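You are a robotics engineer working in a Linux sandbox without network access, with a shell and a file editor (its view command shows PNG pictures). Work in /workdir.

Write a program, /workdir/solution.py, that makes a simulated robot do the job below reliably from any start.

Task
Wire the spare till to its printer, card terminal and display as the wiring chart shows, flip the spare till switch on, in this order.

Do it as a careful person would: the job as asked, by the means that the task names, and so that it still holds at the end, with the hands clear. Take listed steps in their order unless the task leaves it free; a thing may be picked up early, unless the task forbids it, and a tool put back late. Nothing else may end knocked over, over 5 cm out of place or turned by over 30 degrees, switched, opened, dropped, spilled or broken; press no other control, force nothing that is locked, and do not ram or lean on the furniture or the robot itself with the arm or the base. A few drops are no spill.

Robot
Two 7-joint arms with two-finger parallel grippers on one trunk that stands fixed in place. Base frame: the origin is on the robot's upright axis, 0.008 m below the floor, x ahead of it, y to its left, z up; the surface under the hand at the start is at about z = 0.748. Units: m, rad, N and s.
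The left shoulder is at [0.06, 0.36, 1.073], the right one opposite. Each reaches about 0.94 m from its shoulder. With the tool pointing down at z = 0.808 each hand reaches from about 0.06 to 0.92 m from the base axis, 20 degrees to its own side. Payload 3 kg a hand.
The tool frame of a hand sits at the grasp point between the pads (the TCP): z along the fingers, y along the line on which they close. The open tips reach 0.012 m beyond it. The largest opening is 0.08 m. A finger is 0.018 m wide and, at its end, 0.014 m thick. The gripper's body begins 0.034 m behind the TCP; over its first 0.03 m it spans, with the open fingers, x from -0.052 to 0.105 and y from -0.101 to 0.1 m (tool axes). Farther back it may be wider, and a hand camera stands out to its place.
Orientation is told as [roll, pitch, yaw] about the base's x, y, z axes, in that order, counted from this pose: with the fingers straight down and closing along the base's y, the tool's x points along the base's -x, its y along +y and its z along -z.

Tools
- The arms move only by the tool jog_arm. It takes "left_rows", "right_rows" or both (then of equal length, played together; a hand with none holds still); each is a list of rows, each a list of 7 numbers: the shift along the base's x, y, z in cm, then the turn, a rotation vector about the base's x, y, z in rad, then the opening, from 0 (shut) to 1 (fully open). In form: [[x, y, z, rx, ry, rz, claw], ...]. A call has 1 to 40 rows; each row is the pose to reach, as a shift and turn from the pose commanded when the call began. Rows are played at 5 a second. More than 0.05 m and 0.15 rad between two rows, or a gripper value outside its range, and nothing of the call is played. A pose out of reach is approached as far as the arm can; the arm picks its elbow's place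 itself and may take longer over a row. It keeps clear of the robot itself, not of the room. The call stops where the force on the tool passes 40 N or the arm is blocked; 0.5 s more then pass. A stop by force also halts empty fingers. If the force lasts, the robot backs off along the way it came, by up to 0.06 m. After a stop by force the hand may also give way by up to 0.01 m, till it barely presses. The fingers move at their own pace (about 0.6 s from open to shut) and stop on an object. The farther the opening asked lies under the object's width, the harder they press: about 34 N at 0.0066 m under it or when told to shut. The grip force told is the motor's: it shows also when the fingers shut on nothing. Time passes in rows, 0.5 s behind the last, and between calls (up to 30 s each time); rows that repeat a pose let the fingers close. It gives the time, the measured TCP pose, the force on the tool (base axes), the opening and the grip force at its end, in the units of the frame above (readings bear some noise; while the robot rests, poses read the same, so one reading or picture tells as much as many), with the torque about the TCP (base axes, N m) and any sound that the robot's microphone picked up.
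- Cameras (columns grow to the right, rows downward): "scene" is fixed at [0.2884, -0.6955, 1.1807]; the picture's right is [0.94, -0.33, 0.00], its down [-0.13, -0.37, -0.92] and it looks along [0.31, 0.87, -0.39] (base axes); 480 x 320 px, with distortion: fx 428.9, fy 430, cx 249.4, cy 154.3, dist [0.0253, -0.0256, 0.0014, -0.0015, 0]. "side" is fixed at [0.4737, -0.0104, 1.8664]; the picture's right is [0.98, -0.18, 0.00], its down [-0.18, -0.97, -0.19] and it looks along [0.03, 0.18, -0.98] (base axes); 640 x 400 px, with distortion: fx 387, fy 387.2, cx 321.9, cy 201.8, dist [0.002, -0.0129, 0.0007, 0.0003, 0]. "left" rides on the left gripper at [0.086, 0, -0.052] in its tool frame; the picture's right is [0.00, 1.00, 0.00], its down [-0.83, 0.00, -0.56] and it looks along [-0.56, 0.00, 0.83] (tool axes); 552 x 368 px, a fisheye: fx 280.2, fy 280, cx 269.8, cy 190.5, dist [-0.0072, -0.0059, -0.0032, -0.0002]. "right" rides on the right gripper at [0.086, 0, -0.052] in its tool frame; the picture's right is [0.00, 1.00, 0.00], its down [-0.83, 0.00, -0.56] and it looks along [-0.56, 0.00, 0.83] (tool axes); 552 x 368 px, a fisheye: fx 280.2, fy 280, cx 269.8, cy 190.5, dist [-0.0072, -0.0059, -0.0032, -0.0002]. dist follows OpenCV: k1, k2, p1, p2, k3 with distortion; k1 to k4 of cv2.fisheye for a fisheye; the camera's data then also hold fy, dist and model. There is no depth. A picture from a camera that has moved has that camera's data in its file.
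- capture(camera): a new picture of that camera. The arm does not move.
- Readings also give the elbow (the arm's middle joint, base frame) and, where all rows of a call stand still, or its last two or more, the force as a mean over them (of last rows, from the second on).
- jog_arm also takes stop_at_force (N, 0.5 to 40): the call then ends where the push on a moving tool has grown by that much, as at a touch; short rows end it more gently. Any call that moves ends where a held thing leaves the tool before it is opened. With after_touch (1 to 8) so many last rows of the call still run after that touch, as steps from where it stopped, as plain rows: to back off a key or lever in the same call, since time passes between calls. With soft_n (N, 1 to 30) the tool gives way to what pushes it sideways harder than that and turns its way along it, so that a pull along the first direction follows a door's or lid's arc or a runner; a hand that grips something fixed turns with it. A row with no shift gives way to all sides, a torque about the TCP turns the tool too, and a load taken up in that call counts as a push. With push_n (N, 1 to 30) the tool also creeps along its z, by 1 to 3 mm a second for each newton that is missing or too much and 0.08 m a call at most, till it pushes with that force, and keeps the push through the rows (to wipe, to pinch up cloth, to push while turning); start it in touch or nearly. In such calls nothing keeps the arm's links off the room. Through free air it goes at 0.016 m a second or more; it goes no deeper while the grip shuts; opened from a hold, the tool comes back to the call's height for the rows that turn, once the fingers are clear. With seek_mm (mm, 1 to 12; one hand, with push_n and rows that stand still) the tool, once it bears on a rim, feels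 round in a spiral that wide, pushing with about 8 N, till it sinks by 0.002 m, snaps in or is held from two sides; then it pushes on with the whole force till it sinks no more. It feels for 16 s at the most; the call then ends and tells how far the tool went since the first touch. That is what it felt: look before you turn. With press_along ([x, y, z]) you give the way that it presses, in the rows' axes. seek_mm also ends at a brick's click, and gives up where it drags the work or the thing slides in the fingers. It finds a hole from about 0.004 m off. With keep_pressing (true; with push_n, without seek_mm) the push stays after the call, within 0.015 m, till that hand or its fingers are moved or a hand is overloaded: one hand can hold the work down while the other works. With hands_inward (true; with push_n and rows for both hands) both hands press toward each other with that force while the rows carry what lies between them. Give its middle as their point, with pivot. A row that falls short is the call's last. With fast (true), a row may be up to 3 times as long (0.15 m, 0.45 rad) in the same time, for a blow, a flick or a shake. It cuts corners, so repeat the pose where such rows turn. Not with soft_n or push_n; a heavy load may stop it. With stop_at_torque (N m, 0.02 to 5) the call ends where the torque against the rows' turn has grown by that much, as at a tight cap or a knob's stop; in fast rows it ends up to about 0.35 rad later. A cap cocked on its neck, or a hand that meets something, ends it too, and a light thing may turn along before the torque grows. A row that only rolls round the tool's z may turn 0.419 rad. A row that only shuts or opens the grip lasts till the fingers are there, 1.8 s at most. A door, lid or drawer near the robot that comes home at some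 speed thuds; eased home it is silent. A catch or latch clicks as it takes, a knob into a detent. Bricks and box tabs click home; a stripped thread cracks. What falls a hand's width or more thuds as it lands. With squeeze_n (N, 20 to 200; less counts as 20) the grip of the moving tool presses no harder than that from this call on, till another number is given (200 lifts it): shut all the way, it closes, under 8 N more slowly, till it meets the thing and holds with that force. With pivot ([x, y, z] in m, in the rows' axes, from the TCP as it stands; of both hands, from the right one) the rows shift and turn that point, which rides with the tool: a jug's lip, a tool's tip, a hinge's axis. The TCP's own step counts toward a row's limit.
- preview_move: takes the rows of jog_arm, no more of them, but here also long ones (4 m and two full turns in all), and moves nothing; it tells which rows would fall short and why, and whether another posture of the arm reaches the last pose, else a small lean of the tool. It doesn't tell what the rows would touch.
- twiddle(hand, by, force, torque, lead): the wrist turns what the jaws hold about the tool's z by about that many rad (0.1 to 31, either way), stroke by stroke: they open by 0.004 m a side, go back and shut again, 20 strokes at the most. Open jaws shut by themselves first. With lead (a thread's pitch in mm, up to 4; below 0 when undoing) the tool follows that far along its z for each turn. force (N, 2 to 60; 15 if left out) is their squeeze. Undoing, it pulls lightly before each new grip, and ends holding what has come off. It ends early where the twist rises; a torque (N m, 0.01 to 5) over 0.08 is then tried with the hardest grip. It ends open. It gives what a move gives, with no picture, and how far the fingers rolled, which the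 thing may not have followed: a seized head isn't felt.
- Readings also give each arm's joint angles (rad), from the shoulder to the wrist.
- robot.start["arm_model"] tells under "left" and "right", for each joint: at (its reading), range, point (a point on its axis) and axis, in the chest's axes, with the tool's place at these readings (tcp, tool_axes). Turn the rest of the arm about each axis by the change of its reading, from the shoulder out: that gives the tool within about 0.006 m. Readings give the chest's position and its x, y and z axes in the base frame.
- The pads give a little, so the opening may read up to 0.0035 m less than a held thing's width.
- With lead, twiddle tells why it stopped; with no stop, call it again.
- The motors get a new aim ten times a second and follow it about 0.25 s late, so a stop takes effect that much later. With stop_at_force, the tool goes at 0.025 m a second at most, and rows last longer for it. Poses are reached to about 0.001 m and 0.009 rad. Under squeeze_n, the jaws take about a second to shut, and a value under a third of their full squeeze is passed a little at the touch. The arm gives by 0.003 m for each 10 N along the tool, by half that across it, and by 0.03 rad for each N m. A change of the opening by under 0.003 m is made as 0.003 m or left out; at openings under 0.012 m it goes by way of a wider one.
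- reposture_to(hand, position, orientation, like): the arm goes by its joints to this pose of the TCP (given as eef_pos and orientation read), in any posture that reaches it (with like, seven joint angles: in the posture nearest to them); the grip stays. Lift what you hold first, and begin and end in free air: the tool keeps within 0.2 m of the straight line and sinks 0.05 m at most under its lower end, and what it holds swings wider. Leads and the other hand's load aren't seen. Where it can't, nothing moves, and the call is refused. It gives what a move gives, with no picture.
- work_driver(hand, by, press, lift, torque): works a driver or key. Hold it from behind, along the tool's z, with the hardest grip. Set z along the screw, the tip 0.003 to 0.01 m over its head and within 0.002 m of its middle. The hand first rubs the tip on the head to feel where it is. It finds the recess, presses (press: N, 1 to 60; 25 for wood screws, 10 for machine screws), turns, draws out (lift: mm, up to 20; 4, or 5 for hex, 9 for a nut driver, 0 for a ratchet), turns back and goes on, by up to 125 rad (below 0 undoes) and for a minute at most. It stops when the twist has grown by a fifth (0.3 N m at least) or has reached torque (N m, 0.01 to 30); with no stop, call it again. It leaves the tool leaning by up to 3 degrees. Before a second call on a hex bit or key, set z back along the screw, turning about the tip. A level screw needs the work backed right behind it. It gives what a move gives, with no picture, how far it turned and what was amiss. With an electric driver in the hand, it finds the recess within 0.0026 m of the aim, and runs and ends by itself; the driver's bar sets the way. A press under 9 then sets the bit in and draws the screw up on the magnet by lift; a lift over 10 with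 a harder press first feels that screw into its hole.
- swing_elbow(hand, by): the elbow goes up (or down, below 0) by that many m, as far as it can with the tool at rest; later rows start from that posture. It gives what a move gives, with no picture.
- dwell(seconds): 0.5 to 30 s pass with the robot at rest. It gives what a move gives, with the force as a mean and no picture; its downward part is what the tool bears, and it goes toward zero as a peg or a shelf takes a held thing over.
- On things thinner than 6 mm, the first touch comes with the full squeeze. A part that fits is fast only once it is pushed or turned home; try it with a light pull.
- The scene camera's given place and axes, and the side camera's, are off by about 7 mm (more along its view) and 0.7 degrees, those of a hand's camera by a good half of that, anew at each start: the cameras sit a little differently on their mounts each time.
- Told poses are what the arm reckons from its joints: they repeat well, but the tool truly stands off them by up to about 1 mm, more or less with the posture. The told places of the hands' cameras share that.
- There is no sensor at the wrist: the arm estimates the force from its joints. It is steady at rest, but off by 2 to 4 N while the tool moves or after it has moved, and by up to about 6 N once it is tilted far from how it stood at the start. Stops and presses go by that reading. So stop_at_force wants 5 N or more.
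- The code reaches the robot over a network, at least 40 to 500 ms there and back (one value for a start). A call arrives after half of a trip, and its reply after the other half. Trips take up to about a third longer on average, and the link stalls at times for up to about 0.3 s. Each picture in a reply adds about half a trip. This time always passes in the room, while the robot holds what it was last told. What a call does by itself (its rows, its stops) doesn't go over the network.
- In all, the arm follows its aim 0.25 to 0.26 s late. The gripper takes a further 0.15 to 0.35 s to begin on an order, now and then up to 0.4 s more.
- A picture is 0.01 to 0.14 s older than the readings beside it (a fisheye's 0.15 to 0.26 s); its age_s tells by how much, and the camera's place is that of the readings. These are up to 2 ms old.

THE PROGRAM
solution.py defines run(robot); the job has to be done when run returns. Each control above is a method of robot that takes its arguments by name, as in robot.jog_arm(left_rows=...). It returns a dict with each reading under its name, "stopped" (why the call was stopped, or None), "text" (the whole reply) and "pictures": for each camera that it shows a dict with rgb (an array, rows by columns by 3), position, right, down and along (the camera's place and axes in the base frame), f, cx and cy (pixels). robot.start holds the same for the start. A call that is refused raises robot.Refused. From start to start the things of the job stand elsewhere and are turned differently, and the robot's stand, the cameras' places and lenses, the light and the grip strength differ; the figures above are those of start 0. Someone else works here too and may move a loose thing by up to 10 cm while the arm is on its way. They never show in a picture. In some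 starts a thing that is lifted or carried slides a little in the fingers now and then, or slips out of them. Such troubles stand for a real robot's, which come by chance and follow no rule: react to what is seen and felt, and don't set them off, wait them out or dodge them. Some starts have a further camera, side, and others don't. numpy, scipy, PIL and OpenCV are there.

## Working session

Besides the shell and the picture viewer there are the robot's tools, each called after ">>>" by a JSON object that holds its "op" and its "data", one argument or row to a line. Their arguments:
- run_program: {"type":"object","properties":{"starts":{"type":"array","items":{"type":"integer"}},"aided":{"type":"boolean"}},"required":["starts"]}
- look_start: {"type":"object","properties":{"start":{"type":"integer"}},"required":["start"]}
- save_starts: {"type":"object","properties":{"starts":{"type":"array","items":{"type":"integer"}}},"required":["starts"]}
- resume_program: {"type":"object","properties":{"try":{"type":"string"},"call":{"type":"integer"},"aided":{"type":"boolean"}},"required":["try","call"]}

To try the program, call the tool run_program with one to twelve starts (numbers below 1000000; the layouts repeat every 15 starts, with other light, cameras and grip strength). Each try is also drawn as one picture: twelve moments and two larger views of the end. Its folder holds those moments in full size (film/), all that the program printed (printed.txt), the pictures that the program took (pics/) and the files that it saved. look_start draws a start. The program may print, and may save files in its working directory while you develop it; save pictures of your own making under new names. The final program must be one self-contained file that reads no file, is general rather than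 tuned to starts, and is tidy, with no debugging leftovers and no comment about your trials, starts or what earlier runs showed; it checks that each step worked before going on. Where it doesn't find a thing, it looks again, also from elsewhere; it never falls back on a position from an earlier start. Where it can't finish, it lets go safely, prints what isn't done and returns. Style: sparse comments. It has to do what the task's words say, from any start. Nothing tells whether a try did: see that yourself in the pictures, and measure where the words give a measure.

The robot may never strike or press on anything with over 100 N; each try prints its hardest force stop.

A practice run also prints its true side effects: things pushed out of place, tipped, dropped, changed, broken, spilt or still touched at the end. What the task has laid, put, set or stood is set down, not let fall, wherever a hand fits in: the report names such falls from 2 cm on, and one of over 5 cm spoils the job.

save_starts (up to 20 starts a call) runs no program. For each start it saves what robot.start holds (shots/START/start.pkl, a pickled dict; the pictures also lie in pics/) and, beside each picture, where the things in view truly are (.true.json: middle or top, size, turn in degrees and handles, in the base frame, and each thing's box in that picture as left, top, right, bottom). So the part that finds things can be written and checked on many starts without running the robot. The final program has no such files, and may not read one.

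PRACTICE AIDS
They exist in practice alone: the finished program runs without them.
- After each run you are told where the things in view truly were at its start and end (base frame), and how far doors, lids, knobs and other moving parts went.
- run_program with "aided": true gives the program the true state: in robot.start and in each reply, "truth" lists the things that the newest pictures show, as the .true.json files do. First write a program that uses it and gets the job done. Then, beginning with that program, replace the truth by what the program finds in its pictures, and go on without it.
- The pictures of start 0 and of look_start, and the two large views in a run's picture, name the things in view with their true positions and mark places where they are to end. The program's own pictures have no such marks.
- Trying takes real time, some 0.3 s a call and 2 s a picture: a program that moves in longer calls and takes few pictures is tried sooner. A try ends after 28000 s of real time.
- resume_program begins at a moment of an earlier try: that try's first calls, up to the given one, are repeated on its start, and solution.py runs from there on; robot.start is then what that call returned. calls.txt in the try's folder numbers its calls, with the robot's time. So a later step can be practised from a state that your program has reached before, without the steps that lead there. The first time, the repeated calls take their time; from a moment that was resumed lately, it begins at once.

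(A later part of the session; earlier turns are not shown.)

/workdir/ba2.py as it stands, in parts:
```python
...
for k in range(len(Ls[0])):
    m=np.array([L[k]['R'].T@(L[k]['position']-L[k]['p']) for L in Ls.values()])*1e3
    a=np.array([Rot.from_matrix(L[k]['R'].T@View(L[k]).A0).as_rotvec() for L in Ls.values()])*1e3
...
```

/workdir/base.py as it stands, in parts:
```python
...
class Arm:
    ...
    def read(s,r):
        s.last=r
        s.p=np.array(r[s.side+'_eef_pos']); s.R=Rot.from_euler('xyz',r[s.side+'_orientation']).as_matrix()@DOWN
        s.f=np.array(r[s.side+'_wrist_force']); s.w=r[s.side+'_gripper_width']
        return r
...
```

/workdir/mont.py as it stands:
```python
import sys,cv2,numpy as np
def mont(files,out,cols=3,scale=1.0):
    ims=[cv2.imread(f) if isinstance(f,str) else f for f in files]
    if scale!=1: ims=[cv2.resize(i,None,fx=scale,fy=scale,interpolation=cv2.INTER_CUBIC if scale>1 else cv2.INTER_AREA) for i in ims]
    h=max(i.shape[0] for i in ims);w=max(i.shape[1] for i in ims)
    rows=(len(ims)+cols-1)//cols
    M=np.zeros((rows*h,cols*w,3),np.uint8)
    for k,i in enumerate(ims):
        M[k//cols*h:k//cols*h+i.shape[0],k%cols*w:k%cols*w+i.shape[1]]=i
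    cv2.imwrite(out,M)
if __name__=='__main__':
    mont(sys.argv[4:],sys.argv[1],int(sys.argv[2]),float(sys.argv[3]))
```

```bash
mkdir -p /workdir/src && cd /workdir && cat > src/a_head.py <<'E'
"""Wires the spare till to its printer, card terminal and display, then switches it on.

The work is planned in the bench frame: its origin lies on the table under the till's
middle socket, x runs into the sockets, y to the left and z up. Each hand finds that
frame with its own camera. Poses are 4 x 4 matrices; a hand that points straight down
and a plug that is ready to go in both have the axes of the bench.
"""

from collections import namedtuple
from itertools import combinations, product

import cv2
import numpy as np
from scipy import ndimage
from scipy.optimize import least_squares
from scipy.spatial import cKDTree
from scipy.spatial.transform import Rotation

Lead = namedtuple("Lead", "device colour width height tip sockets")

# The wiring chart; a socket is named by its place along the row of devices.
LEADS = (
    Lead("printer", "blue", 0.017, 0.011, 0.009, (0.27, 0.05)),
    Lead("card terminal", "yellow", 0.015, 0.013, 0.013, (-0.05, -0.23)),
    Lead("display", "red", 0.021, 0.012, 0.009, (-0.10, -0.37)),
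)
SOCKET_HEIGHT = 0.036
SOCKETS = np.array([(0, y, SOCKET_HEIGHT) for y in (0.33, 0.27, 0.1, 0.05, 0, -0.05, -0.1, -0.23, -0.37)])
DEVICES = np.array([
    [(0, 0.235, 0), (0.17, 0.365, 0.056)],
    [(0.05, 0.235, 0.056), (0.17, 0.365, 0.125)],
    [(0, -0.13, 0), (0.15, 0.13, 0.056)],
    [(0.04, -0.112, 0.056), (0.072, -0.088, 0.069)],
    [(0, -0.27, 0), (0.13, -0.19, 0.056)],
    [(0.025, -0.27, 0.056), (0.15, -0.19, 0.145)],
    [(0, -0.41, 0), (0.08, -0.33, 0.056)],
    [(0.035, -0.385, 0.056), (0.065, -0.355, 0.22)],
    [(0.03, -0.44, 0.22), (0.07, -0.30, 0.285)],
])
ROCKER = np.array([0.055, -0.10, 0.067])
LAMP = np.array([0.055, -0.075, 0.058])
PLUG_LENGTH = 0.034

FULL_OPENING = 0.08
PAD_OUTLINE = np.array([(-7.89, 41.5, -10.21), (-7.89, 49.97, -10.21), (-9.85, 48.87, 5.33),
                        (7.81, 48.02, 6.23), (8.67, 40.13, 5.59), (8.67, 40.13, -1.0)]) / 1000
TILT = 0.25
GRIP_HEIGHT = 0.015
GRIP_BEHIND = 0.004
CARRY_HEIGHT = 0.044
HOVER_HEIGHT = 0.085


class Setback(Exception):
    """A step did not work out."""


# Geometry

def frame(position=(0, 0, 0), yaw=0.0, tilt=0.0, roll=0.0):
    pose = np.eye(4)
    pose[:3, :3] = Rotation.from_euler("xyz", [roll, -tilt, yaw]).as_matrix()
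    pose[:3, 3] = position
    return pose


def nudge(step):
    pose = frame(step[:3])
    pose[:3, :3] = Rotation.from_rotvec(step[3:]).as_matrix()
    return pose


def shifted(pose, x=0.0, y=0.0, z=0.0):
    return frame((x, y, z)) @ pose


def at_height(pose, z):
    return shifted(pose, z=z - pose[2, 3])


def inverse(pose):
    return np.linalg.inv(pose)


def apply(pose, points):
    return np.asarray(points) @ pose[:3, :3].T + pose[:3, 3]


def heading(pose):
    return np.arctan2(pose[1, 0], pose[0, 0])


def difference(start, end):
    turn = Rotation.from_matrix(end[:3, :3] @ start[:3, :3].T).as_rotvec()
    return end[:3, 3] - start[:3, 3], turn


def norm(vectors):
    return np.linalg.norm(vectors, axis=-1)


def grid(*axes):
    return np.stack(np.meshgrid(*axes, indexing="ij"), -1)


def crosses(origin, points, boxes):
    """Tells which of the lines from origin to the points run through one of the boxes."""
    hit = np.zeros(points.shape[:-1], bool)
    for low, high in boxes:
        a, b = (low - origin) / (points - origin + 1e-9), (high - origin) / (points - origin + 1e-9)
        enter, leave = np.minimum(a, b).max(-1), np.maximum(a, b).min(-1)
        hit |= (enter < leave) & (enter < 1) & (leave > 0)
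    return hit


def plug_size(lead):
    return np.array([PLUG_LENGTH, lead.width, lead.height])


def plug_body(lead, radius=0.0015):
    ways = np.array([way for way in product((0, 0.5, 1), repeat=3) if max(way) == 1])
    corner = plug_size(lead) / 2 - radius + radius * ways / norm(ways)[:, None]
    return np.vstack([corner * signs for signs in product((-1, 1), repeat=3)])


def plug_tail(near, far, length):
    """A cone behind the plug's body, with these radii at its ends."""
    return np.array([(-PLUG_LENGTH / 2 - back, radius * np.cos(a), radius * np.sin(a))
                     for back, radius in ((0, near), (length, far)) for a in np.arange(8) * np.pi / 4])


def seat(socket):
    return frame((-PLUG_LENGTH / 2, socket, SOCKET_HEIGHT))


E
cat > src/b_view.py <<'E'
# Pictures

class View:
    """A picture of a hand's fisheye camera, with the poses at which it was taken."""

    def __init__(self, picture, hand):
        self.focal = np.array([picture["f"], picture["fy"]])
        self.centre = np.array([picture["cx"], picture["cy"]])
        self.distortion = np.r_[np.asarray(picture["dist"])[::-1], 1]
        self.told = frame(picture["position"])
        axes = np.array([picture["right"], picture["down"], picture["along"]]).T
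        self.told[:3, :3] = Rotation.from_matrix(axes).as_matrix()
        self.mount = inverse(hand.told) @ self.told
        self.camera = inverse(hand.bench) @ self.told @ nudge(hand.camera_error)
        self.hand = self.camera @ inverse(hand.mount @ nudge(hand.camera_error))
        self.opening = hand.width

        rgb = np.asarray(picture["rgb"], np.float32)
        lit = rgb[rgb.min(2) > 30]
        self.rgb = rgb / np.median(lit / lit.mean(1, keepdims=True), axis=0)
        self.grey = self.rgb.mean(2)
        r, g, b = cv2.split(cv2.GaussianBlur(self.rgb, (0, 0), 0.7))
        self.tint = {"blue": b - r, "yellow": g - b, "red": r - g}
        self.mask = {
            "blue": (b - r > 0.35 * b + 4) & (b > 1.15 * g),
            "yellow": (g - b > 0.40 * g + 4) & (g > 0.6 * r) & (r > 0.95 * g),
            "red": r - np.maximum(g, b) > 0.40 * r + 4,
        }

    def lens(self, points):
        radius = norm(points[..., :2]) + 1e-12
        angle = np.arctan2(radius, points[..., 2])
        bent = angle * np.polyval(self.distortion, np.minimum(angle ** 2, 2))
        return points[..., :2] * (bent / radius)[..., None] * self.focal + self.centre

    def project(self, points):
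        return self.lens(apply(inverse(self.camera), points))

    def rays(self, pixels):
        flat = (pixels - self.centre) / self.focal
        angle = bent = norm(flat)[..., None] + 1e-12
        for _ in range(5):
            angle = bent / np.polyval(self.distortion, angle ** 2)
        return np.concatenate([flat * np.sin(angle) / bent, np.cos(angle)], -1) @ self.camera[:3, :3].T

    def on_plane(self, pixels, level, axis=2):
        rays = self.rays(pixels)
        return self.camera[:3, 3] + rays * abs((level - self.camera[axis, 3]) / rays[..., axis, None])

    def sample(self, image, points):
        return pick(image, self.project(points))

    def foreign(self, lead):
        return np.any([mask for colour, mask in self.mask.items() if colour != lead.colour], axis=0)

    def hidden(self, points, boxes=()):
        """Tells which points lie outside the picture, behind the hand or behind the boxes."""
        pixels = self.project(points)
        outside = ((pixels < 2) | (pixels > np.array(self.grey.shape[::-1]) - 3)).any(-1)
        outside |= norm((pixels - self.centre) / self.focal) > 1.0
        half = self.opening / 2
        finger = np.array([[(-0.01, half, -0.012), (0.01, half + 0.015, 0.008)],
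                           [(-0.012, half + 0.004, 0.008), (0.012, half + 0.04, 0.034)],
                           [(-0.04, 0, 0.034), (0.03, 0.1, 0.06)]])
        to_hand = inverse(self.hand)
        eye = self.camera[:3, 3]
        behind_hand = crosses(apply(to_hand, eye), apply(to_hand, points), [*finger, *(finger * (1, -1, 1))])
        return outside | behind_hand | crosses(eye, points, boxes)


def pick(image, pixels):
    return ndimage.map_coordinates(np.asarray(image, np.float32), [pixels[..., 1], pixels[..., 0]], order=1)


def find_edges(image, pixels, normals, reach):
    """Moves each pixel along its normal to where the image rises most steeply."""
    steps = np.arange(-reach - 2, reach + 2.1, 0.25)
    profiles = pick(image, pixels[:, None] + normals[:, None] * steps[:, None])
    slopes = ndimage.gaussian_filter1d(profiles, 3, axis=1, order=1)
    best = slopes[:, 8:-8].argmax(1) + 8
    before, peak, after = (slopes[np.arange(len(best)), best + k] for k in (-1, 0, 1))
    fine = np.clip(0.5 * (before - after) / (before - 2 * peak + after - 1e-9), -1, 1)
    return pixels + normals * (steps[best] + 0.25 * fine)[:, None]


def find_holes(view):
    """Middles of the dark, boxy blobs that have an even, lighter rim."""
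    grey = cv2.GaussianBlur(view.grey, (0, 0), 0.7)
    surround = cv2.morphologyEx(grey, cv2.MORPH_CLOSE, np.ones((31, 31), np.uint8))
    _, labels, stats, _ = cv2.connectedComponentsWithStats((grey < 0.62 * surround).astype(np.uint8))
    holes = []
    for label, (x, y, w, h, area) in enumerate(stats):
        if not 15 <= area <= 1500 or min(x, y, grey.shape[1] - x - w, grey.shape[0] - y - h) < 6:
            continue
        window = np.s_[y - 6:y + h + 6, x - 6:x + w + 6]
        blob, patch = labels[window] == label, grey[window]
        away = ndimage.distance_transform_edt(~blob)
        rim = patch[(away > 2) & (away <= 4)]
        sides = np.add(cv2.minAreaRect(np.argwhere(blob).astype(np.float32))[1], 1)
        boxy = area > 0.7 * sides.prod()
        dark = patch[blob].min() < 0.5 * rim.mean() and np.ptp(view.rgb[window][blob].mean(0)) < 25
        if boxy and dark and rim.std() < 0.08 * rim.mean():
            depth = np.clip((rim.mean() - patch) / (rim.mean() - np.median(patch[blob])), 0, 1)
            row, column = ndimage.center_of_mass(depth * (away <= 2))
            holes.append((x - 6 + column, y - 6 + row))
    return np.reshape(holes, (-1, 2))


# Calibration

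def measure_pads(view, mount):
    """Finds the open pads' outline. Gives the camera's error, and its misfit as a function."""
    shares = np.linspace(0.25, 0.75, 5)[:, None]
    points = np.vstack([a + (b - a) * shares for a, b in zip(PAD_OUTLINE, PAD_OUTLINE[1:])])
    ahead = points + 0.01 * np.repeat(np.diff(PAD_OUTLINE, axis=0), len(shares), axis=0)
    side = np.repeat([1, -1], len(points))[:, None]
    points, ahead = (apply(inverse(mount), np.vstack([p, p * (1, -1, 1)])) for p in (points, ahead))
    normals = (view.lens(ahead) - view.lens(points))[:, ::-1] * (1, -1) * side
    normals /= norm(normals)[:, None]

    light = np.minimum(view.rgb.max(2), 0.6 * np.median(view.grey))
    shifts = grid(np.arange(-14, 15), np.arange(-14, 15), np.arange(-18, 19, 2)).reshape(-1, 1, 3) / 1000
    pixels = view.lens(points - shifts)
    contrast = (pick(light, pixels + 3 * normals) - pick(light, pixels - 3 * normals)).mean(1)
    if contrast.max() < 0.15 * np.median(view.grey):
        raise Setback("the finger pads are not plain in the picture")
    error = np.r_[shifts[contrast.argmax(), 0], 0, 0, 0]

    def outline(error):
        return view.lens(apply(inverse(nudge(error)), points))

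    def misfit(error):
        return np.r_[((outline(error) - edges) * normals).sum(1), error / 0.02]

    for reach in (4, 2, 2):
        edges = find_edges(cv2.GaussianBlur(view.grey, (0, 0), 0.5), outline(error), normals, reach)
        error = least_squares(misfit, error, loss="soft_l1", f_scale=0.3, x_scale=0.01).x
    return error, misfit


def guess_bench(view):
    """Matches the holes in one view to the row of sockets; gives the count and the bench."""
    holes = find_holes(view)
    holes = holes[view.rays(holes)[:, 2] < -0.1]
    holes = holes[np.argsort(-view.on_plane(holes, 0)[:, 1])]
    eye = view.camera[:3, 3]
    best = (0, None)
    for a, b in combinations(view.on_plane(holes, eye[2] - 1) - eye, 2):
        yaw = np.arctan2(b[0] - a[0], a[1] - b[1])
        for first, second in combinations(SOCKETS, 2):
            place = eye + a * norm(first - second) / norm(a - b)
            if abs(yaw) < 0.7 and 0.7 < place[2] < 0.85:
                bench = frame(place, yaw) @ frame(-first)
                misses = norm(view.project(apply(bench, SOCKETS))[:, None] - holes).min(1)
                count = np.clip(1 - (misses / 5) ** 2, 0, 1).sum()
                if count > best[0]:
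                    best = (count, bench)
    return best


def calibrate(views, bench, error, pad_misfit):
    """Fits the bench and the camera's error to the pads and to the sockets in all views."""
    def sockets_in(view, state):
        camera = view.told @ nudge(state[:6])
        return view.lens(apply(inverse(camera) @ frame(state[6:9], state[9]), SOCKETS))

    def misfit(state):
        misses = [(sockets_in(view, state)[which] - holes).ravel() for view, which, holes in matches]
        return np.concatenate([pad_misfit(state[:6]), *misses])

    state = np.r_[error, bench[:3, 3], heading(bench)]
    sightings = [(view, find_holes(view)) for view in views]
    for gate in (20, 5, 2):
        matches = []
        for view, holes in sightings:
            misses, nearest = cKDTree(holes).query(sockets_in(view, state))
            matches.append((view, misses < gate, holes[nearest[misses < gate]]))
        state = least_squares(misfit, state, loss="soft_l1", f_scale=0.3, x_scale=0.01).x
    if np.count_nonzero(sum(which.astype(int) for _, which, _ in matches) >= 2) < 5:
        raise Setback("the views of the sockets do not agree")
    return frame(state[6:9], state[9]), state[:6]


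E
cat > off.py <<'E'
import pickle,glob,types,time
for f in sorted(glob.glob('/workdir/src/[a-y]_*.py')): exec(open(f).read())
from mont import mont
np.set_printoptions(precision=2,suppress=True,linewidth=170)
DOWN=np.diag([-1.,1,-1])
def mk(q,bench=np.eye(4),err=np.zeros(6),mount=None):
    T=np.eye(4); T[:3,:3]=q['R']@DOWN; T[:3,3]=q['p']
    h=types.SimpleNamespace(told=T,bench=bench,camera_error=err,mount=np.eye(4) if mount is None else mount,width=q['w'])
    if mount is None: h.mount=View(q,h).mount
    return View(q,h)
E
cat > t1.py <<'E'
from off import *
B=pickle.load(open('v/ba2.pkl','rb'))
for s in range(15):
    L=pickle.load(open(glob.glob(f'runs/00[45]_start{s}/log.pkl')[0],'rb')); S=pickle.load(open(f'shots/{s}/start.pkl','rb'))
    for side,k,idx in(('left',2,range(3,10)),('right',10,range(11,19))):
        t=time.time()
        q=dict(S['pictures'][side]); q['p']=S[side+'_eef_pos']; q['R']=Rotation.from_euler('xyz',S[side+'_orientation']).as_matrix()@DOWN; q['w']=.08
        m0=mk(q).mount
        M=np.median([mk(L[i]).mount for i in idx],0)
        err,f=measure_pads(mk(L[k]),M)
        V=[mk(L[i],err=err,mount=M) for i in idx]
        G=[guess_bench(v) for v in V[:2]]
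        n,b=max(G,key=lambda g:g[0])
        try: b2,e2=calibrate(V,b,err,f)
        except Setback as e: print(s,side,e,[g[0] for g in G]); continue
        x=B[s,side]
        print(s,side[0],np.array([g[0] for g in G]),'m',(m0-M)[:3,3]*1e3,'pad',np.abs(f(e2)[:-6]).mean().round(2),'guess',(b[:3,3]-b2[:3,3])*1e3,'d',(e2-x[:6])*1e3,(b2[:3,3]+[0,0,.036]-x[6:9])*1e3,round(time.time()-t,1))
E
python3 t1.py
```

```text
0 l [6.   6.99] m [0.12 0.07 0.05] pad 0.13 guess [ 0.06 -0.32 -0.21] d [ 0.14  0.14 -0.07  0.56  0.   -0.2 ] [0.01 0.15 0.07] 1.0
0 r [3. 6.] m [-0.09  0.2   0.32] pad 0.1 guess [ 1.31 -0.79 -0.15] d [ 0.   -0.32 -0.15 -1.13 -0.04  0.1 ] [-0.15  0.01  0.01] 1.0
1 l [7.   7.98] m [ 0.   -0.21 -0.  ] pad 0.13 guess [ 0.33 -0.1  -0.3 ] d [-0.15  0.19 -0.1   0.18  0.16 -1.11] [ 0.08 -0.08  0.23] 0.9
1 r [3.   5.99] m [ 0.06 -0.2  -0.01] pad 0.11 guess [ 0.1  -0.85  0.11] d [-0.17 -0.29 -0.04 -1.15 -0.23 -0.4 ] [-0.07 -0.21 -0.04] 1.0
2 l [5. 7.] m [-0.12 -0.07 -0.22] pad 0.1 guess [-0.33 -0.45 -0.11] d [-0.04 -0.01 -0.07  0.09  0.2   0.64] [-0.08 -0.03 -0.02] 0.9
2 r [5.   6.99] m [-0.05  0.32 -0.18] pad 0.14 guess [ 0.48 -0.01  0.35] d [ 0.18 -0.17 -0.08  0.64  0.24  1.16] [-0.09  0.19 -0.14] 1.0
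3 l [3. 7.] m [ 0.1  -0.01 -0.03] pad 0.1 guess [ 0.05 -0.9   0.74] d [-0.08  0.11 -0.02 -0.03  0.28  0.02] [ 0.05 -0.02  0.1 ] 0.9
3 r [7.   7.98] m [0.16 0.12 0.17] pad 0.11 guess [-1.18  0.34 -0.86] d [-0.11 -0.05 -0.17  0.13 -0.21  0.59] [-0.07 -0.15  0.05] 1.0
4 l [5. 7.] m [ 0.07 -0.   -0.11] pad 0.08 guess [ 0.07 -0.15 -0.36] d [ 0.42  0.08 -0.11 -0.4  -0.44 -0.22] [-0.    0.33  0.21] 0.9
4 r [4. 7.] m [0.02 0.11 0.21] pad 0.19 guess [-0.08 -0.4   0.27] d [ 0.24 -0.18 -0.19 -0.59 -0.24 -0.16] [-0.17  0.2   0.04] 1.0
5 l [3. 7.] m [-0.03  0.01 -0.08] pad 0.09 guess [ 0.46 -0.01  0.01] d [-0.14  0.06 -0.2  -0.21  0.26 -0.11] [-0.04 -0.1   0.18] 0.9
5 r [5. 7.] m [-0.12 -0.05  0.22] pad 0.19 guess [-0.12  0.25  0.67] d [-0.2  -0.13 -0.16 -0.28  0.17  0.35] [-0.12 -0.16  0.03] 1.0
6 l [6.   7.99] m [-0.05 -0.12 -0.11] pad 0.16 guess [-0.07  0.06 -0.62] d [-0.08  0.1  -0.23  0.    0.02 -0.56] [-0.05 -0.08  0.23] 0.9
6 r [5.   6.99] m [0.04 0.15 0.05] pad 0.11 guess [-0.43 -0.05  0.37] d [ 0.06 -0.22 -0.08 -0.46 -0.25 -0.11] [-0.1   0.02 -0.08] 1.0
7 l [6.   6.99] m [ 0.2  -0.06  0.23] pad 0.1 guess [ 0.2  -0.39  0.18] d [ 0.33  0.05 -0.12  0.06 -0.29 -0.75] [0.04 0.29 0.1 ] 0.9
7 r [5. 7.] m [-0.14 -0.14 -0.17] pad 0.12 guess [ 1.23 -1.27 -0.69] d [-0.17 -0.15 -0.12 -0.38 -0.05  0.07] [-0.11 -0.17  0.  ] 1.0
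8 l [6. 8.] m [ 0.06 -0.03 -0.08] pad 0.18 guess [ 0.33 -0.01  0.21] d [ 0.13  0.03 -0.14 -0.04 -0.16 -0.14] [-0.05  0.08  0.11] 0.9
8 r [4.   6.99] m [0.05 0.05 0.23] pad 0.11 guess [ 0.9  -0.74  0.37] d [ 0.05 -0.08 -0.14  0.68  0.13  0.56] [-0.12  0.06 -0.08] 1.0
9 l [3.   6.98] m [ 0.07 -0.14 -0.17] pad 0.14 guess [0.29 0.18 0.59] d [-0.22 -0.06 -0.12 -0.24  0.08 -0.52] [-0.05 -0.17  0.04] 0.9
9 r [5.98 7.89] m [-0.07 -0.03 -0.19] pad 0.18 guess [ 0.64 -2.16 -1.18] d [-0.2   0.05 -0.19  0.26 -0.   -0.45] [-0.12 -0.21  0.05] 1.1
10 l [5. 7.] m [0.04 0.1  0.07] pad 0.16 guess [ 0.18 -0.    0.23] d [-0.   -0.02 -0.13  0.16  0.14 -0.24] [-0.06  0.02  0.02] 0.9
10 r [4. 7.] m [-0.05  0.45 -0.06] pad 0.1 guess [ 0.42 -0.59  0.17] d [-0.05 -0.35 -0.06 -0.71 -0.05  0.26] [-0.11 -0.04 -0.14] 1.0
11 l [6. 8.] m [-0.26 -0.05 -0.  ] pad 0.12 guess [0.96 0.57 0.79] d [ 0.12 -0.01 -0.13 -0.23  0.22 -0.38] [0.   0.16 0.13] 0.9
11 r [5. 7.] m [-0.05 -0.3   0.18] pad 0.3 guess [ 1.25 -0.7  -0.23] d [-0.05 -0.07 -0.26  0.61 -0.59  0.49] [-0.09 -0.18 -0.07] 1.0
12 l [4.   6.96] m [-0.   -0.06  0.06] pad 0.15 guess [ 1.34 -0.19 -0.05] d [ 0.22  0.11 -0.14  0.14 -0.13 -0.42] [-0.03  0.19  0.16] 1.0
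12 r [6. 7.] m [ 0.09 -0.43  0.06] pad 0.12 guess [-0.77  0.31 -1.09] d [-0.06 -0.09 -0.16 -0.08 -0.27  0.43] [-0.06 -0.13  0.04] 1.0
13 l [4. 8.] m [0.08 0.05 0.1 ] pad 0.11 guess [ 0.27 -0.14  0.01] d [ 0.23 -0.04 -0.05 -0.04 -0.14  0.04] [-0.03  0.21 -0.01] 0.9
13 r [4.   6.99] m [-0.12  0.2   0.06] pad 0.19 guess [ 0.21 -0.5  -0.  ] d [-0.11 -0.28 -0.15 -0.87  0.23 -0.05] [-0.19 -0.03 -0.  ] 1.0
14 l [4. 7.] m [-0.22  0.03  0.17] pad 0.1 guess [-0.41 -0.57 -0.05] d [ 0.14 -0.1  -0.04  0.1  -0.26 -0.54] [-0.05  0.09 -0.08] 0.9
14 r [5. 7.] m [ 0.06 -0.1  -0.06] pad 0.14 guess [-0.05 -0.75  0.03] d [ 0.1  -0.35 -0.13 -0.95 -0.61  0.04] [-0.06 -0.01 -0.08] 1.0
```

```bash
cd /workdir && cat > src/c_plug.py <<'E'
# Plugs

def silhouette(points, size):
    image = np.zeros((size, size), np.uint8)
    corners = cv2.convexHull(np.round(points[:, ::-1] * 8).astype(np.int32))
    return cv2.fillConvexPoly(image, corners, 1, shift=3)


def match_plug(view, lead, place, boxes):
    """Tries every heading of a plug that lies near place; gives the best score and pose."""
    cell, half, slack = 0.0007, 56, 24
    steps = np.arange(-half - slack, half + slack + 1) * cell
    points = place + grid(steps, steps, [0])[:, :, 0]
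    evidence = 2 * view.sample(view.mask[lead.colour], points) - 1
    evidence[view.sample(ndimage.binary_dilation(view.foreign(lead)), points) > 0.5] = 0
    evidence[view.hidden(points, boxes)] = 0
    eye = view.camera[:3, 3] - place
    disc = cv2.getStructuringElement(cv2.MORPH_ELLIPSE, (13, 13))

    def shadow(shape, yaw):
        shape = apply(frame(yaw=yaw), shape)
        flat = eye + (shape - eye) * eye[2] / (eye[2] - shape[:, 2:])
        return silhouette(flat[:, :2] / cell + half, 2 * half + 1)

    shapes = plug_body(lead), plug_tail(0.004, 0.002, 0.014)
    best = (-1, None)
    for yaw in np.radians(np.arange(-180, 180, 4)):
        body, tail = (shadow(shape, yaw) for shape in shapes)
        rim = cv2.dilate(body, disc) > (body | tail)
        weights = sum(share * part / max(part.sum(), 40)
                      for share, part in ((0.5, body), (0.1, tail > body), (-0.4, rim)))
        _, score, _, (j, i) = cv2.minMaxLoc(cv2.matchTemplate(evidence, weights.astype(np.float32), cv2.TM_CCORR))
        if score > best[0]:
            best = (score, frame(points[i + half, j + half], yaw))
    return best


def find_plugs(view, lead, wired):
    """The poses of this lead's plugs that lie on the table, the plainest first."""
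    seated = [[(-0.03, y - 0.013, 0.027), (0, y + 0.013, 0.045)] for y in wired]
    boxes = np.maximum([*DEVICES, *seated], (-1, -1, lead.height))
    own = view.mask[lead.colour]
    bridged = cv2.morphologyEx(own.astype(np.uint8), cv2.MORPH_CLOSE, np.ones((21, 21), np.uint8)) > 0
    bridged = own | ndimage.binary_dilation(view.foreign(lead), iterations=2) & ndimage.binary_dilation(bridged, iterations=3)
    depth = ndimage.distance_transform_edt(bridged)
    places = view.on_plane(np.argwhere(bridged)[:, ::-1], lead.height / 2)
    girth = depth[bridged] * norm(places - view.camera[:3, 3]) / view.focal[0]
    likely = (girth > 0.0042) & (places[:, 0] > -0.45) & (places[:, 0] < 0.13) & (abs(places[:, 1]) < 0.75)
    places = places[likely][np.argsort(-girth[likely])]
    places = places[~view.hidden(places, boxes)]
    found = []
    while len(places) and len(found) < 12:
        found.append(match_plug(view, lead, places[0], boxes))
        places = places[norm(places - places[0]) > 0.02]
    plugs = []
    for score, pose in sorted(found, key=lambda match: -match[0]):
        if score > 0.5 and all(norm(difference(pose, other)[0]) > 0.025 for other in plugs):
            plugs.append(pose)
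    SCORES[:] = found
    return plugs


SCORES = []


def fit_plug(view, lead, guess, slack, held):
    """Fits the body's outline to its colour's edges; gives the pose and the share that fits.

    slack is the doubt about the guess: three shifts and three turns in the plug's own axes.
    """
    body = plug_body(lead)
    own = view.mask[lead.colour]
    foreign = ndimage.binary_dilation(view.foreign(lead), iterations=3)

    def misses(step):
        return ((view.project(apply(guess @ nudge(step), points)) - edges) * normals).sum(1)[plain]

    step = np.zeros(6)
    for reach in (16, 8, 4, 2, 2):
        pose = guess @ nudge(step)
        hull = cv2.convexHull(view.project(apply(pose, body)).astype(np.float32), returnPoints=False)[:, 0]
        loop = body[np.r_[hull, hull[0]]]
        sides = np.diff(view.project(apply(pose, loop)), axis=0)
        along = np.r_[0, np.cumsum(norm(sides))]
        marks = np.arange(1, along[-1], 2)
        points = np.stack([np.interp(marks, along, axis) for axis in loop.T], 1)
        normals = (sides[:, ::-1] * (1, -1) / norm(sides)[:, None])[np.searchsorted(along, marks) - 1]
        pixels = view.project(apply(pose, points))

        tail = cv2.convexHull(view.project(apply(pose, plug_tail(0.005, 0.005, 0.014))).astype(np.float32))
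        free = np.array([cv2.pointPolygonTest(tail, tuple(pixel), False) < 0 for pixel in pixels])
        if held:
            free &= (abs(normals[:, 0]) < 0.3) | (apply(inverse(view.hand) @ pose, points)[:, 0] < -0.002)
        edges = find_edges(-view.tint[lead.colour], pixels, normals, reach)
        inside, outside = (pick(view.tint[lead.colour], edges + way * 4 * normals) for way in (-1, 1))
        plain = free & (pick(own, edges - 4 * normals) > 0.5) & (outside < 0.4 * inside) & (pick(foreign, edges) == 0)
        if plain.sum() < 8:
            return guess, 0.0
        step = least_squares(lambda step: np.r_[misses(step) / reach, 0.5 * step / slack], step,
                             loss="soft_l1", f_scale=0.25, x_scale=slack).x
    return guess @ nudge(step), np.count_nonzero(abs(misses(step)) < 1.2) / free.sum()


E
cat > t2.py <<'E'
from off import *
B=pickle.load(open('v/ba2.pkl','rb'))
OFF={'blue':.0005,'yellow':-.0015,'red':.0005}
E=[];t=time.time()
for s in range(15):
    L=pickle.load(open(glob.glob(f'runs/00[45]_start{s}/log.pkl')[0],'rb'))
    T={(t['name'],tuple(np.round(t['centre'],2))):t for q in L[:2] for t in q['truth'] if 'plug' in t['name']}
    for k in(0,1,2,10):
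        q=L[k]; x=B[s,q['side']]; b=frame(x[6:9]-[0,0,.036],x[9]); v=mk(q,b,x[:6])
        for lead in LEADS:
            P=find_plugs(v,lead,[])
            tr=[inverse(b)@frame(t['centre'],np.radians(t['yaw']+90))@frame((OFF[lead.colour],0,0)) for t in T.values() if t['name']==lead.colour+' plug']
            for sc,p in SCORES:
                if sc>0.4 and min(norm(difference(p,t)[0]) for t in tr)>0.025: print('false',s,k,lead.colour,round(sc,2),p[:3,3])
            for t in tr:
                if v.hidden(t[None,:3,3],DEVICES)[0] or norm(t[:3,3]-v.camera[:3,3])>0.65: continue
                c=[(sc,p) for sc,p in SCORES if norm(difference(p,t)[0])<0.02]
                if not c: print('miss',s,k,lead.colour,t[:3,3],v.project(t[:3,3])); continue
                sc,p=max(c,key=lambda c:c[0]); d=inverse(t)@p
                e=[sc,d[0,3]*1e3,d[1,3]*1e3,np.degrees(heading(d))]; E.append(e)
                if sc<0.7 or abs(e[1])>3 or abs(e[3])>6: print('poor',s,k,lead.colour,np.array(e),v.project(t[:3,3]))
E=np.array(E); print(len(E),E.mean(0),E.std(0))
E
time python3 t2.py
cat > t3.py <<'E'
from off import *
import sys
B=pickle.load(open('v/ba2.pkl','rb'))
L=pickle.load(open('runs/006_start0/log.pkl','rb'))
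if len(sys.argv)>1: plug_body.__defaults__=(float(sys.argv[1]),)
ims=[]
for n in range(6):
    lead=LEADS[n//2]; y=lead.sockets[n%2]
    for k in(3,4,5,6,7,8):
        q=L[9*n+k]; x=B[0,q['side']]; b=frame(x[6:9]-[0,0,.036],x[9]); M=np.median([mk(w).mount for w in L[:50:3] if w['side']==q['side']],0); v=mk(q,b,x[:6],M)
        g=v.hand@inverse(frame((-GRIP_BEHIND,0,GRIP_HEIGHT-lead.height/2),0,TILT)) if k<8 else seat(y)
        p,sh=fit_plug(v,lead,g,np.array([.004,.001,.003,.02,.1,.02]) if k<8 else np.array([.005,.0004,.0002,.005,.005,.005]),k<8)
        d=inverse(g)@p
        print(n,k,round(sh,2),d[:3,3]*1e3,Rotation.from_matrix(d[:3,:3]).as_rotvec()*100,'abs',(p-seat(y))[:3,3]*1e3 if k>4 else p[2,3]*1e3-lead.height*500,Rotation.from_matrix(p[:3,:3]).as_rotvec()*100)
        if k in(5,7,8):
            im=cv2.resize(q['rgb'][:,:,::-1],None,fx=3,fy=3,interpolation=cv2.INTER_CUBIC); uv=v.project(apply(p,plug_body(lead)))*3+1
            cv2.polylines(im,[cv2.convexHull((uv*8).round().astype(np.int32))],True,(0,255,0),1,cv2.LINE_AA,3); c=uv.mean(0).astype(int)
            ims.append(im[c[1]-150:c[1]+150,c[0]-150:c[0]+150][::-1,::-1])
mont(ims,'v/a.png',6)
E
time python3 t3.py
```

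```text
poor 0 0 yellow [ 0.66  1.4  -1.37 -1.95] [128.9  204.46]
poor 0 0 red [ 0.64  2.56 -1.45 -5.95] [ 87.66 205.29]
poor 0 1 yellow [ 0.66  1.04 -0.53  2.07] [429.93 205.08]
poor 0 1 red [0.69 1.62 0.12 2.07] [383.48 208.56]
poor 0 1 red [ 0.75  3.46 -0.5  -1.93] [258.28 209.73]
poor 1 0 blue [ 0.65  3.31 -1.49 -3.21] [210.05 206.15]
poor 1 0 yellow [ 0.57  3.5  -0.6   0.79] [290.48 214.24]
poor 1 0 yellow [ 0.63  2.72 -2.   -6.21] [168.48 218.1 ]
poor 1 1 yellow [0.58 2.3  0.14 1.8 ] [451.64 213.46]
poor 1 1 red [0.64 2.93 0.62 4.8 ] [352.23 220.86]
poor 1 1 red [ 0.67  2.4  -0.53 -3.2 ] [230.47 233.13]
poor 2 0 blue [ 0.71  4.12 -0.42 -1.2 ] [353.76 221.59]
poor 2 0 yellow [ 0.68  3.82 -0.25 -0.2 ] [203.4  211.16]
poor 2 0 yellow [ 0.65  3.53 -1.18 -4.2 ] [ 91.38 183.22]
poor 3 0 blue [ 0.66  2.48 -0.27 -0.23] [328.63 247.56]
poor 3 0 yellow [ 0.68  0.99 -0.52 -3.23] [171.79 212.85]
poor 3 0 red [ 0.63  1.87 -0.69 -4.23] [ 54.77 175.36]
poor 3 1 yellow [0.65 2.42 1.07 4.78] [456.2  209.45]
poor 3 1 yellow [0.65 2.71 0.41 4.78] [359.71 217.5 ]
poor 4 0 blue [ 0.69  0.51 -0.18  5.04] [359.31 228.09]
poor 4 0 red [ 0.67 -0.33  1.68 -0.96] [ 55.1  114.11]
poor 4 1 yellow [ 0.56  2.13 -0.19  4.92] [432.67 188.74]
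poor 4 1 yellow [ 0.61  0.83 -1.26  0.92] [317.96 187.83]
poor 4 1 red [ 0.7  -0.11 -1.51 -5.08] [265.85 161.34]
poor 4 10 yellow [ 0.7   0.94 -0.18  4.92] [521.72 245.46]
poor 5 0 yellow [ 0.67  2.44 -1.42 -4.14] [162.06 196.09]
poor 5 0 yellow [ 0.65  2.03 -1.08 -4.14] [ 61.25 178.85]
poor 5 1 blue [ 0.67 -1.49 -1.05 -0.12] [446.26 144.15]
poor 5 1 yellow [ 0.56 -0.46 -1.97 -0.12] [465.77 194.64]
poor 5 1 yellow [ 0.65  0.66 -0.35  3.88] [369.98 176.03]
poor 5 1 red [ 0.62  0.19 -1.47 -4.12] [187.45 214.44]
poor 5 2 blue [ 0.56  1.08 -0.97 -4.14] [  4.47 179.21]
poor 6 0 yellow [ 0.67  2.46 -0.78 -4.61] [100.69 198.27]
poor 6 0 red [ 0.67  3.41 -1.35 -3.61] [ 73.55 183.43]
poor 6 1 blue [0.65 0.48 1.56 4.21] [479.08 193.94]
poor 6 1 yellow [0.66 0.14 0.87 3.21] [407.38 201.01]
poor 6 2 yellow [ 0.59  1.08  0.99 -0.61] [  5.6  255.23]
poor 7 0 yellow [0.64 2.43 1.23 2.35] [260.52 236.44]
poor 7 0 yellow [ 0.63  3.98 -0.55 -5.65] [145.7  224.83]
poor 7 1 yellow [0.67 2.6  3.83 6.42] [425.63 220.92]
poor 7 1 red [0.67 3.98 2.44 4.42] [366.25 225.66]
poor 7 10 yellow [0.7  1.23 3.9  2.42] [509.7  295.18]
poor 8 0 blue [ 0.66  0.47 -0.29 -1.13] [176.44 192.08]
poor 8 0 yellow [ 0.6   1.47 -1.13 -2.13] [208.78 215.3 ]
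poor 8 0 yellow [ 0.57  3.89 -1.93 -6.13] [ 95.53 191.48]
poor 8 0 red [ 0.57  0.27 -0.35 -1.13] [ 64.94 151.08]
poor 8 1 blue [0.65 1.88 1.03 6.71] [477.98 192.98]
poor 8 1 yellow [0.65 1.04 0.43 5.71] [408.94 193.38]
poor 8 1 red [ 0.7   1.3  -2.34 -5.29] [270.72 206.46]
poor 9 1 yellow [ 0.67 -0.74  2.15  4.08] [427.52 197.69]
poor 9 1 yellow [ 0.69 -0.93  0.4  -0.92] [325.54 160.44]
poor 9 2 blue [ 0.51  0.87 -1.    1.26] [297.41 358.62]
poor 10 0 blue [ 0.68  1.4  -1.01 -2.39] [145.13 160.19]
poor 10 0 yellow [ 0.68  4.97 -0.41 -2.39] [178.89 199.92]
poor 10 0 yellow [ 0.65  2.92  0.08 -6.39] [ 70.35 167.57]
poor 10 1 blue [ 0.69  1.84 -0.27  5.6 ] [468.37 166.48]
poor 10 1 yellow [ 0.6   0.57 -0.14  5.6 ] [471.2  200.92]
poor 10 1 yellow [0.68 1.58 0.02 1.6 ] [392.2  166.66]
poor 10 1 red [ 0.68  2.46 -1.44 -1.4 ] [345.55 219.8 ]
poor 11 0 yellow [ 0.67  1.67 -1.48 -2.44] [191.55 217.14]
poor 11 0 yellow [ 0.58  1.88 -0.71 -6.44] [ 88.86 205.78]
poor 11 1 yellow [ 0.67 -0.99 -0.83  5.43] [374.01 204.62]
poor 11 1 red [ 0.7   0.94 -0.61  3.43] [311.9  228.76]
poor 11 10 yellow [0.62 2.92 1.22 1.43] [455.57 281.74]
poor 11 10 red [ 0.32 18.72  3.82 27.43] [365.24 332.6 ]
poor 12 0 yellow [ 0.68  4.35 -1.9  -3.45] [195.18 223.88]
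poor 12 0 yellow [ 0.67  2.87 -3.56 -7.45] [ 85.88 189.16]
poor 12 0 red [ 0.67  4.3  -3.78 -4.45] [ 74.07 206.5 ]
poor 12 10 blue [ 0.68  0.79  1.36 -1.51] [545.01 191.6 ]
poor 13 0 yellow [ 0.7   1.55 -0.77 -3.11] [175.6  177.38]
poor 13 0 yellow [ 0.7  -0.81  0.56 -3.11] [ 69.62 176.18]
poor 13 0 red [ 0.67  2.61 -1.28 -2.11] [ 60.51 194.72]
poor 13 1 yellow [0.58 2.68 0.82 8.9 ] [479.59 176.27]
poor 13 1 yellow [0.62 1.56 0.74 4.9 ] [384.29 171.7 ]
poor 13 1 red [ 0.62  2.48 -0.63  1.9 ] [352.71 193.4 ]
poor 13 2 blue [ 0.51  0.94 -0.15 -0.11] [125.11 279.35]
poor 14 0 blue [ 0.66  1.66 -1.19 -0.12] [198.55 210.85]
poor 14 0 yellow [ 0.66  0.4  -0.18 -5.12] [112.56 204.86]
poor 14 1 yellow [0.62 2.85 0.21 2.9 ] [405.89 207.55]
poor 14 1 yellow [ 0.63  2.26 -1.41 -1.1 ] [290.54 220.44]
poor 14 1 red [0.64 3.11 0.05 1.9 ] [355.5  205.08]
poor 14 10 yellow [0.75 1.57 0.34 6.9 ] [489.13 280.78]
poor 14 10 red [ 0.59  1.81 -0.23  1.9 ] [429.14 287.36]
197 [ 0.72  1.21 -0.25 -0.03] [0.09 1.81 1.12 3.56]
0 3 1.0 [ 0.62 -0.06 -0.27] [ 0.42  2.43 -0.14] abs 0.041943869232967224 [  0.66   2.24 -17.47]
0 4 1.0 [ 1.51 -0.05 -0.57] [ 0.71  1.83 -0.21] abs 29.46489037614716 [  0.92   1.59 -17.52]
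0 5 1.0 [ 0.88 -0.05 -0.38] [ 0.36  1.87 -0.01] abs [-37.95   0.05  -0.52] [0.08 1.98 0.17]
0 6 1.0 [ 0.74 -0.05 -0.3 ] [ 0.63  0.42 -0.01] abs [-11.21   0.21  -0.33] [0.4  0.51 0.15]
0 7 1.0 [ 0.56 -0.13 -0.26] [ 0.05  0.99 -0.41] abs [ 0.86  0.6  -0.03] [-0.31  1.52 -0.34]
0 8 1.0 [ 1.25  0.68 -0.65] [0.01 0.78 0.03] abs [ 1.25  0.68 -0.65] [0.01 0.78 0.03]
1 3 1.0 [ 0.88 -0.04 -0.12] [0.29 1.73 0.11] abs 0.1467128863870064 [  0.58   1.8  -13.58]
1 4 1.0 [ 1.65 -0.06 -0.4 ] [ 0.56  1.45 -0.12] abs 29.823305004607185 [  0.86   1.53 -13.82]
1 5 1.0 [ 1.   -0.04 -0.15] [0.62 1.56 0.04] abs [-37.9    0.41   0.15] [0.64 1.72 0.07]
1 6 1.0 [ 0.88 -0.05 -0.1 ] [0.18 0.3  0.07] abs [-11.44   0.81  -0.23] [0.21 0.49 0.12]
1 7 1.0 [ 0.63 -0.07 -0.06] [0.21 0.4  0.17] abs [0.63 0.61 0.15] [0.43 2.64 0.15]
1 8 1.0 [ 1.34  0.62 -0.27] [-0.    1.78  0.01] abs [ 1.34  0.62 -0.27] [-0.    1.78  0.01]
2 3 1.0 [ 0.63 -0.01  0.35] [0.27 0.93 0.44] abs -0.2845143475910765 [ 0.01  1.13 17.8 ]
2 4 1.0 [ 1.07 -0.03  0.18] [0.32 0.6  0.21] abs 29.72745444441358 [ 0.07  0.82 17.55]
2 5 1.0 [0.97 0.02 0.18] [0.74 0.69 0.52] abs [-41.83   0.06  -0.41] [0.58 0.64 0.35]
2 6 1.0 [0.5  0.02 0.3 ] [0.46 0.63 0.63] abs [-15.22   0.09  -0.06] [0.28 0.55 0.46]
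2 7 1.0 [ 0.49 -0.02  0.35] [0.19 0.24 0.05] abs [ 1.45 -0.06 -0.2 ] [ 0.24  0.66 -0.14]
2 8 1.0 [ 1.63  0.22 -0.66] [-0.02  0.41 -0.03] abs [ 1.63  0.22 -0.66] [-0.02  0.41 -0.03]
3 3 1.0 [ 0.41 -0.03 -0.08] [0.02 1.01 0.33] abs -0.12122833914211473 [-0.04  0.92 21.62]
3 4 1.0 [ 0.99 -0.   -0.35] [0.32 0.88 0.43] abs 28.79204515285715 [ 0.29  0.84 21.75]
3 5 1.0 [ 0.66  0.02 -0.16] [-0.01  1.1   0.7 ] abs [-41.96   0.17  -0.65] [-0.32  0.95  0.72]
3 6 1.0 [ 0.18 -0.06 -0.05] [-0.19  0.82  0.26] abs [-15.32   0.75  -0.42] [-0.5   0.65  0.29]
3 7 1.0 [0.08 0.06 0.04] [0.04 0.42 0.31] abs [1.03 0.35 0.19] [0.86 3.25 0.84]
3 8 1.0 [ 1.44  0.43 -0.36] [-0.02  1.72 -0.33] abs [ 1.44  0.43 -0.36] [-0.02  1.72 -0.33]
4 3 0.69 [ 1.02  0.22 -0.35] [-0.05  1.79  0.05] abs -0.055266754210701485 [  0.03   1.59 -10.34]
4 4 0.65 [ 1.66  0.23 -0.6 ] [0.27 0.7  0.14] abs 29.578419083501615 [  0.3    0.5  -10.28]
4 5 0.58 [ 1.43  0.2  -0.52] [ 0.    0.8  -0.02] abs [-38.08  -0.55  -0.59] [-0.16  0.27 -0.05]
4 6 0.62 [ 1.09  0.22 -0.44] [0.33 0.72 0.06] abs [-10.62  -1.7   -0.75] [ 0.08  0.33 -0.16]
4 7 0.62 [ 1.01  0.22 -0.38] [-0.03  0.61  0.19] abs [ 0.8   0.34 -0.34] [-0.46  0.66  0.19]
4 8 0.84 [ 0.96  0.46 -0.4 ] [0.03 0.68 0.11] abs [ 0.96  0.46 -0.4 ] [0.03 0.68 0.11]
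5 3 1.0 [ 0.67  0.27 -0.07] [-0.08  1.89  0.39] abs -0.2586269322711736 [  0.33   1.58 -67.82]
5 4 1.0 [ 1.31  0.24 -0.36] [-0.41  1.18  0.16] abs 29.167510819006168 [ -0.26   1.01 -68.05]
5 5 1.0 [ 0.75  0.21 -0.15] [ 0.02  1.23 -0.04] abs [-37.92  -0.25   0.07] [ 0.25  1.19 -0.61]
5 6 1.0 [0.42 0.2  0.04] [-0.13  0.19 -0.17] abs [-12.01   0.58   0.25] [0.12 0.17 0.16]
5 7 1.0 [0.37 0.17 0.26] [ 0.27 -1.81 -0.1 ] abs [0.84 0.62 0.07] [-1.88  1.28 -2.18]
5 8 0.99 [ 1.06  0.76 -0.75] [-0.08  1.23 -1.41] abs [ 1.06  0.76 -0.75] [-0.08  1.23 -1.41]
real	1m11.261s
user	1m11.009s
sys	0m0.127s

real	0m21.685s
user	0m20.423s
sys	0m1.215s
```

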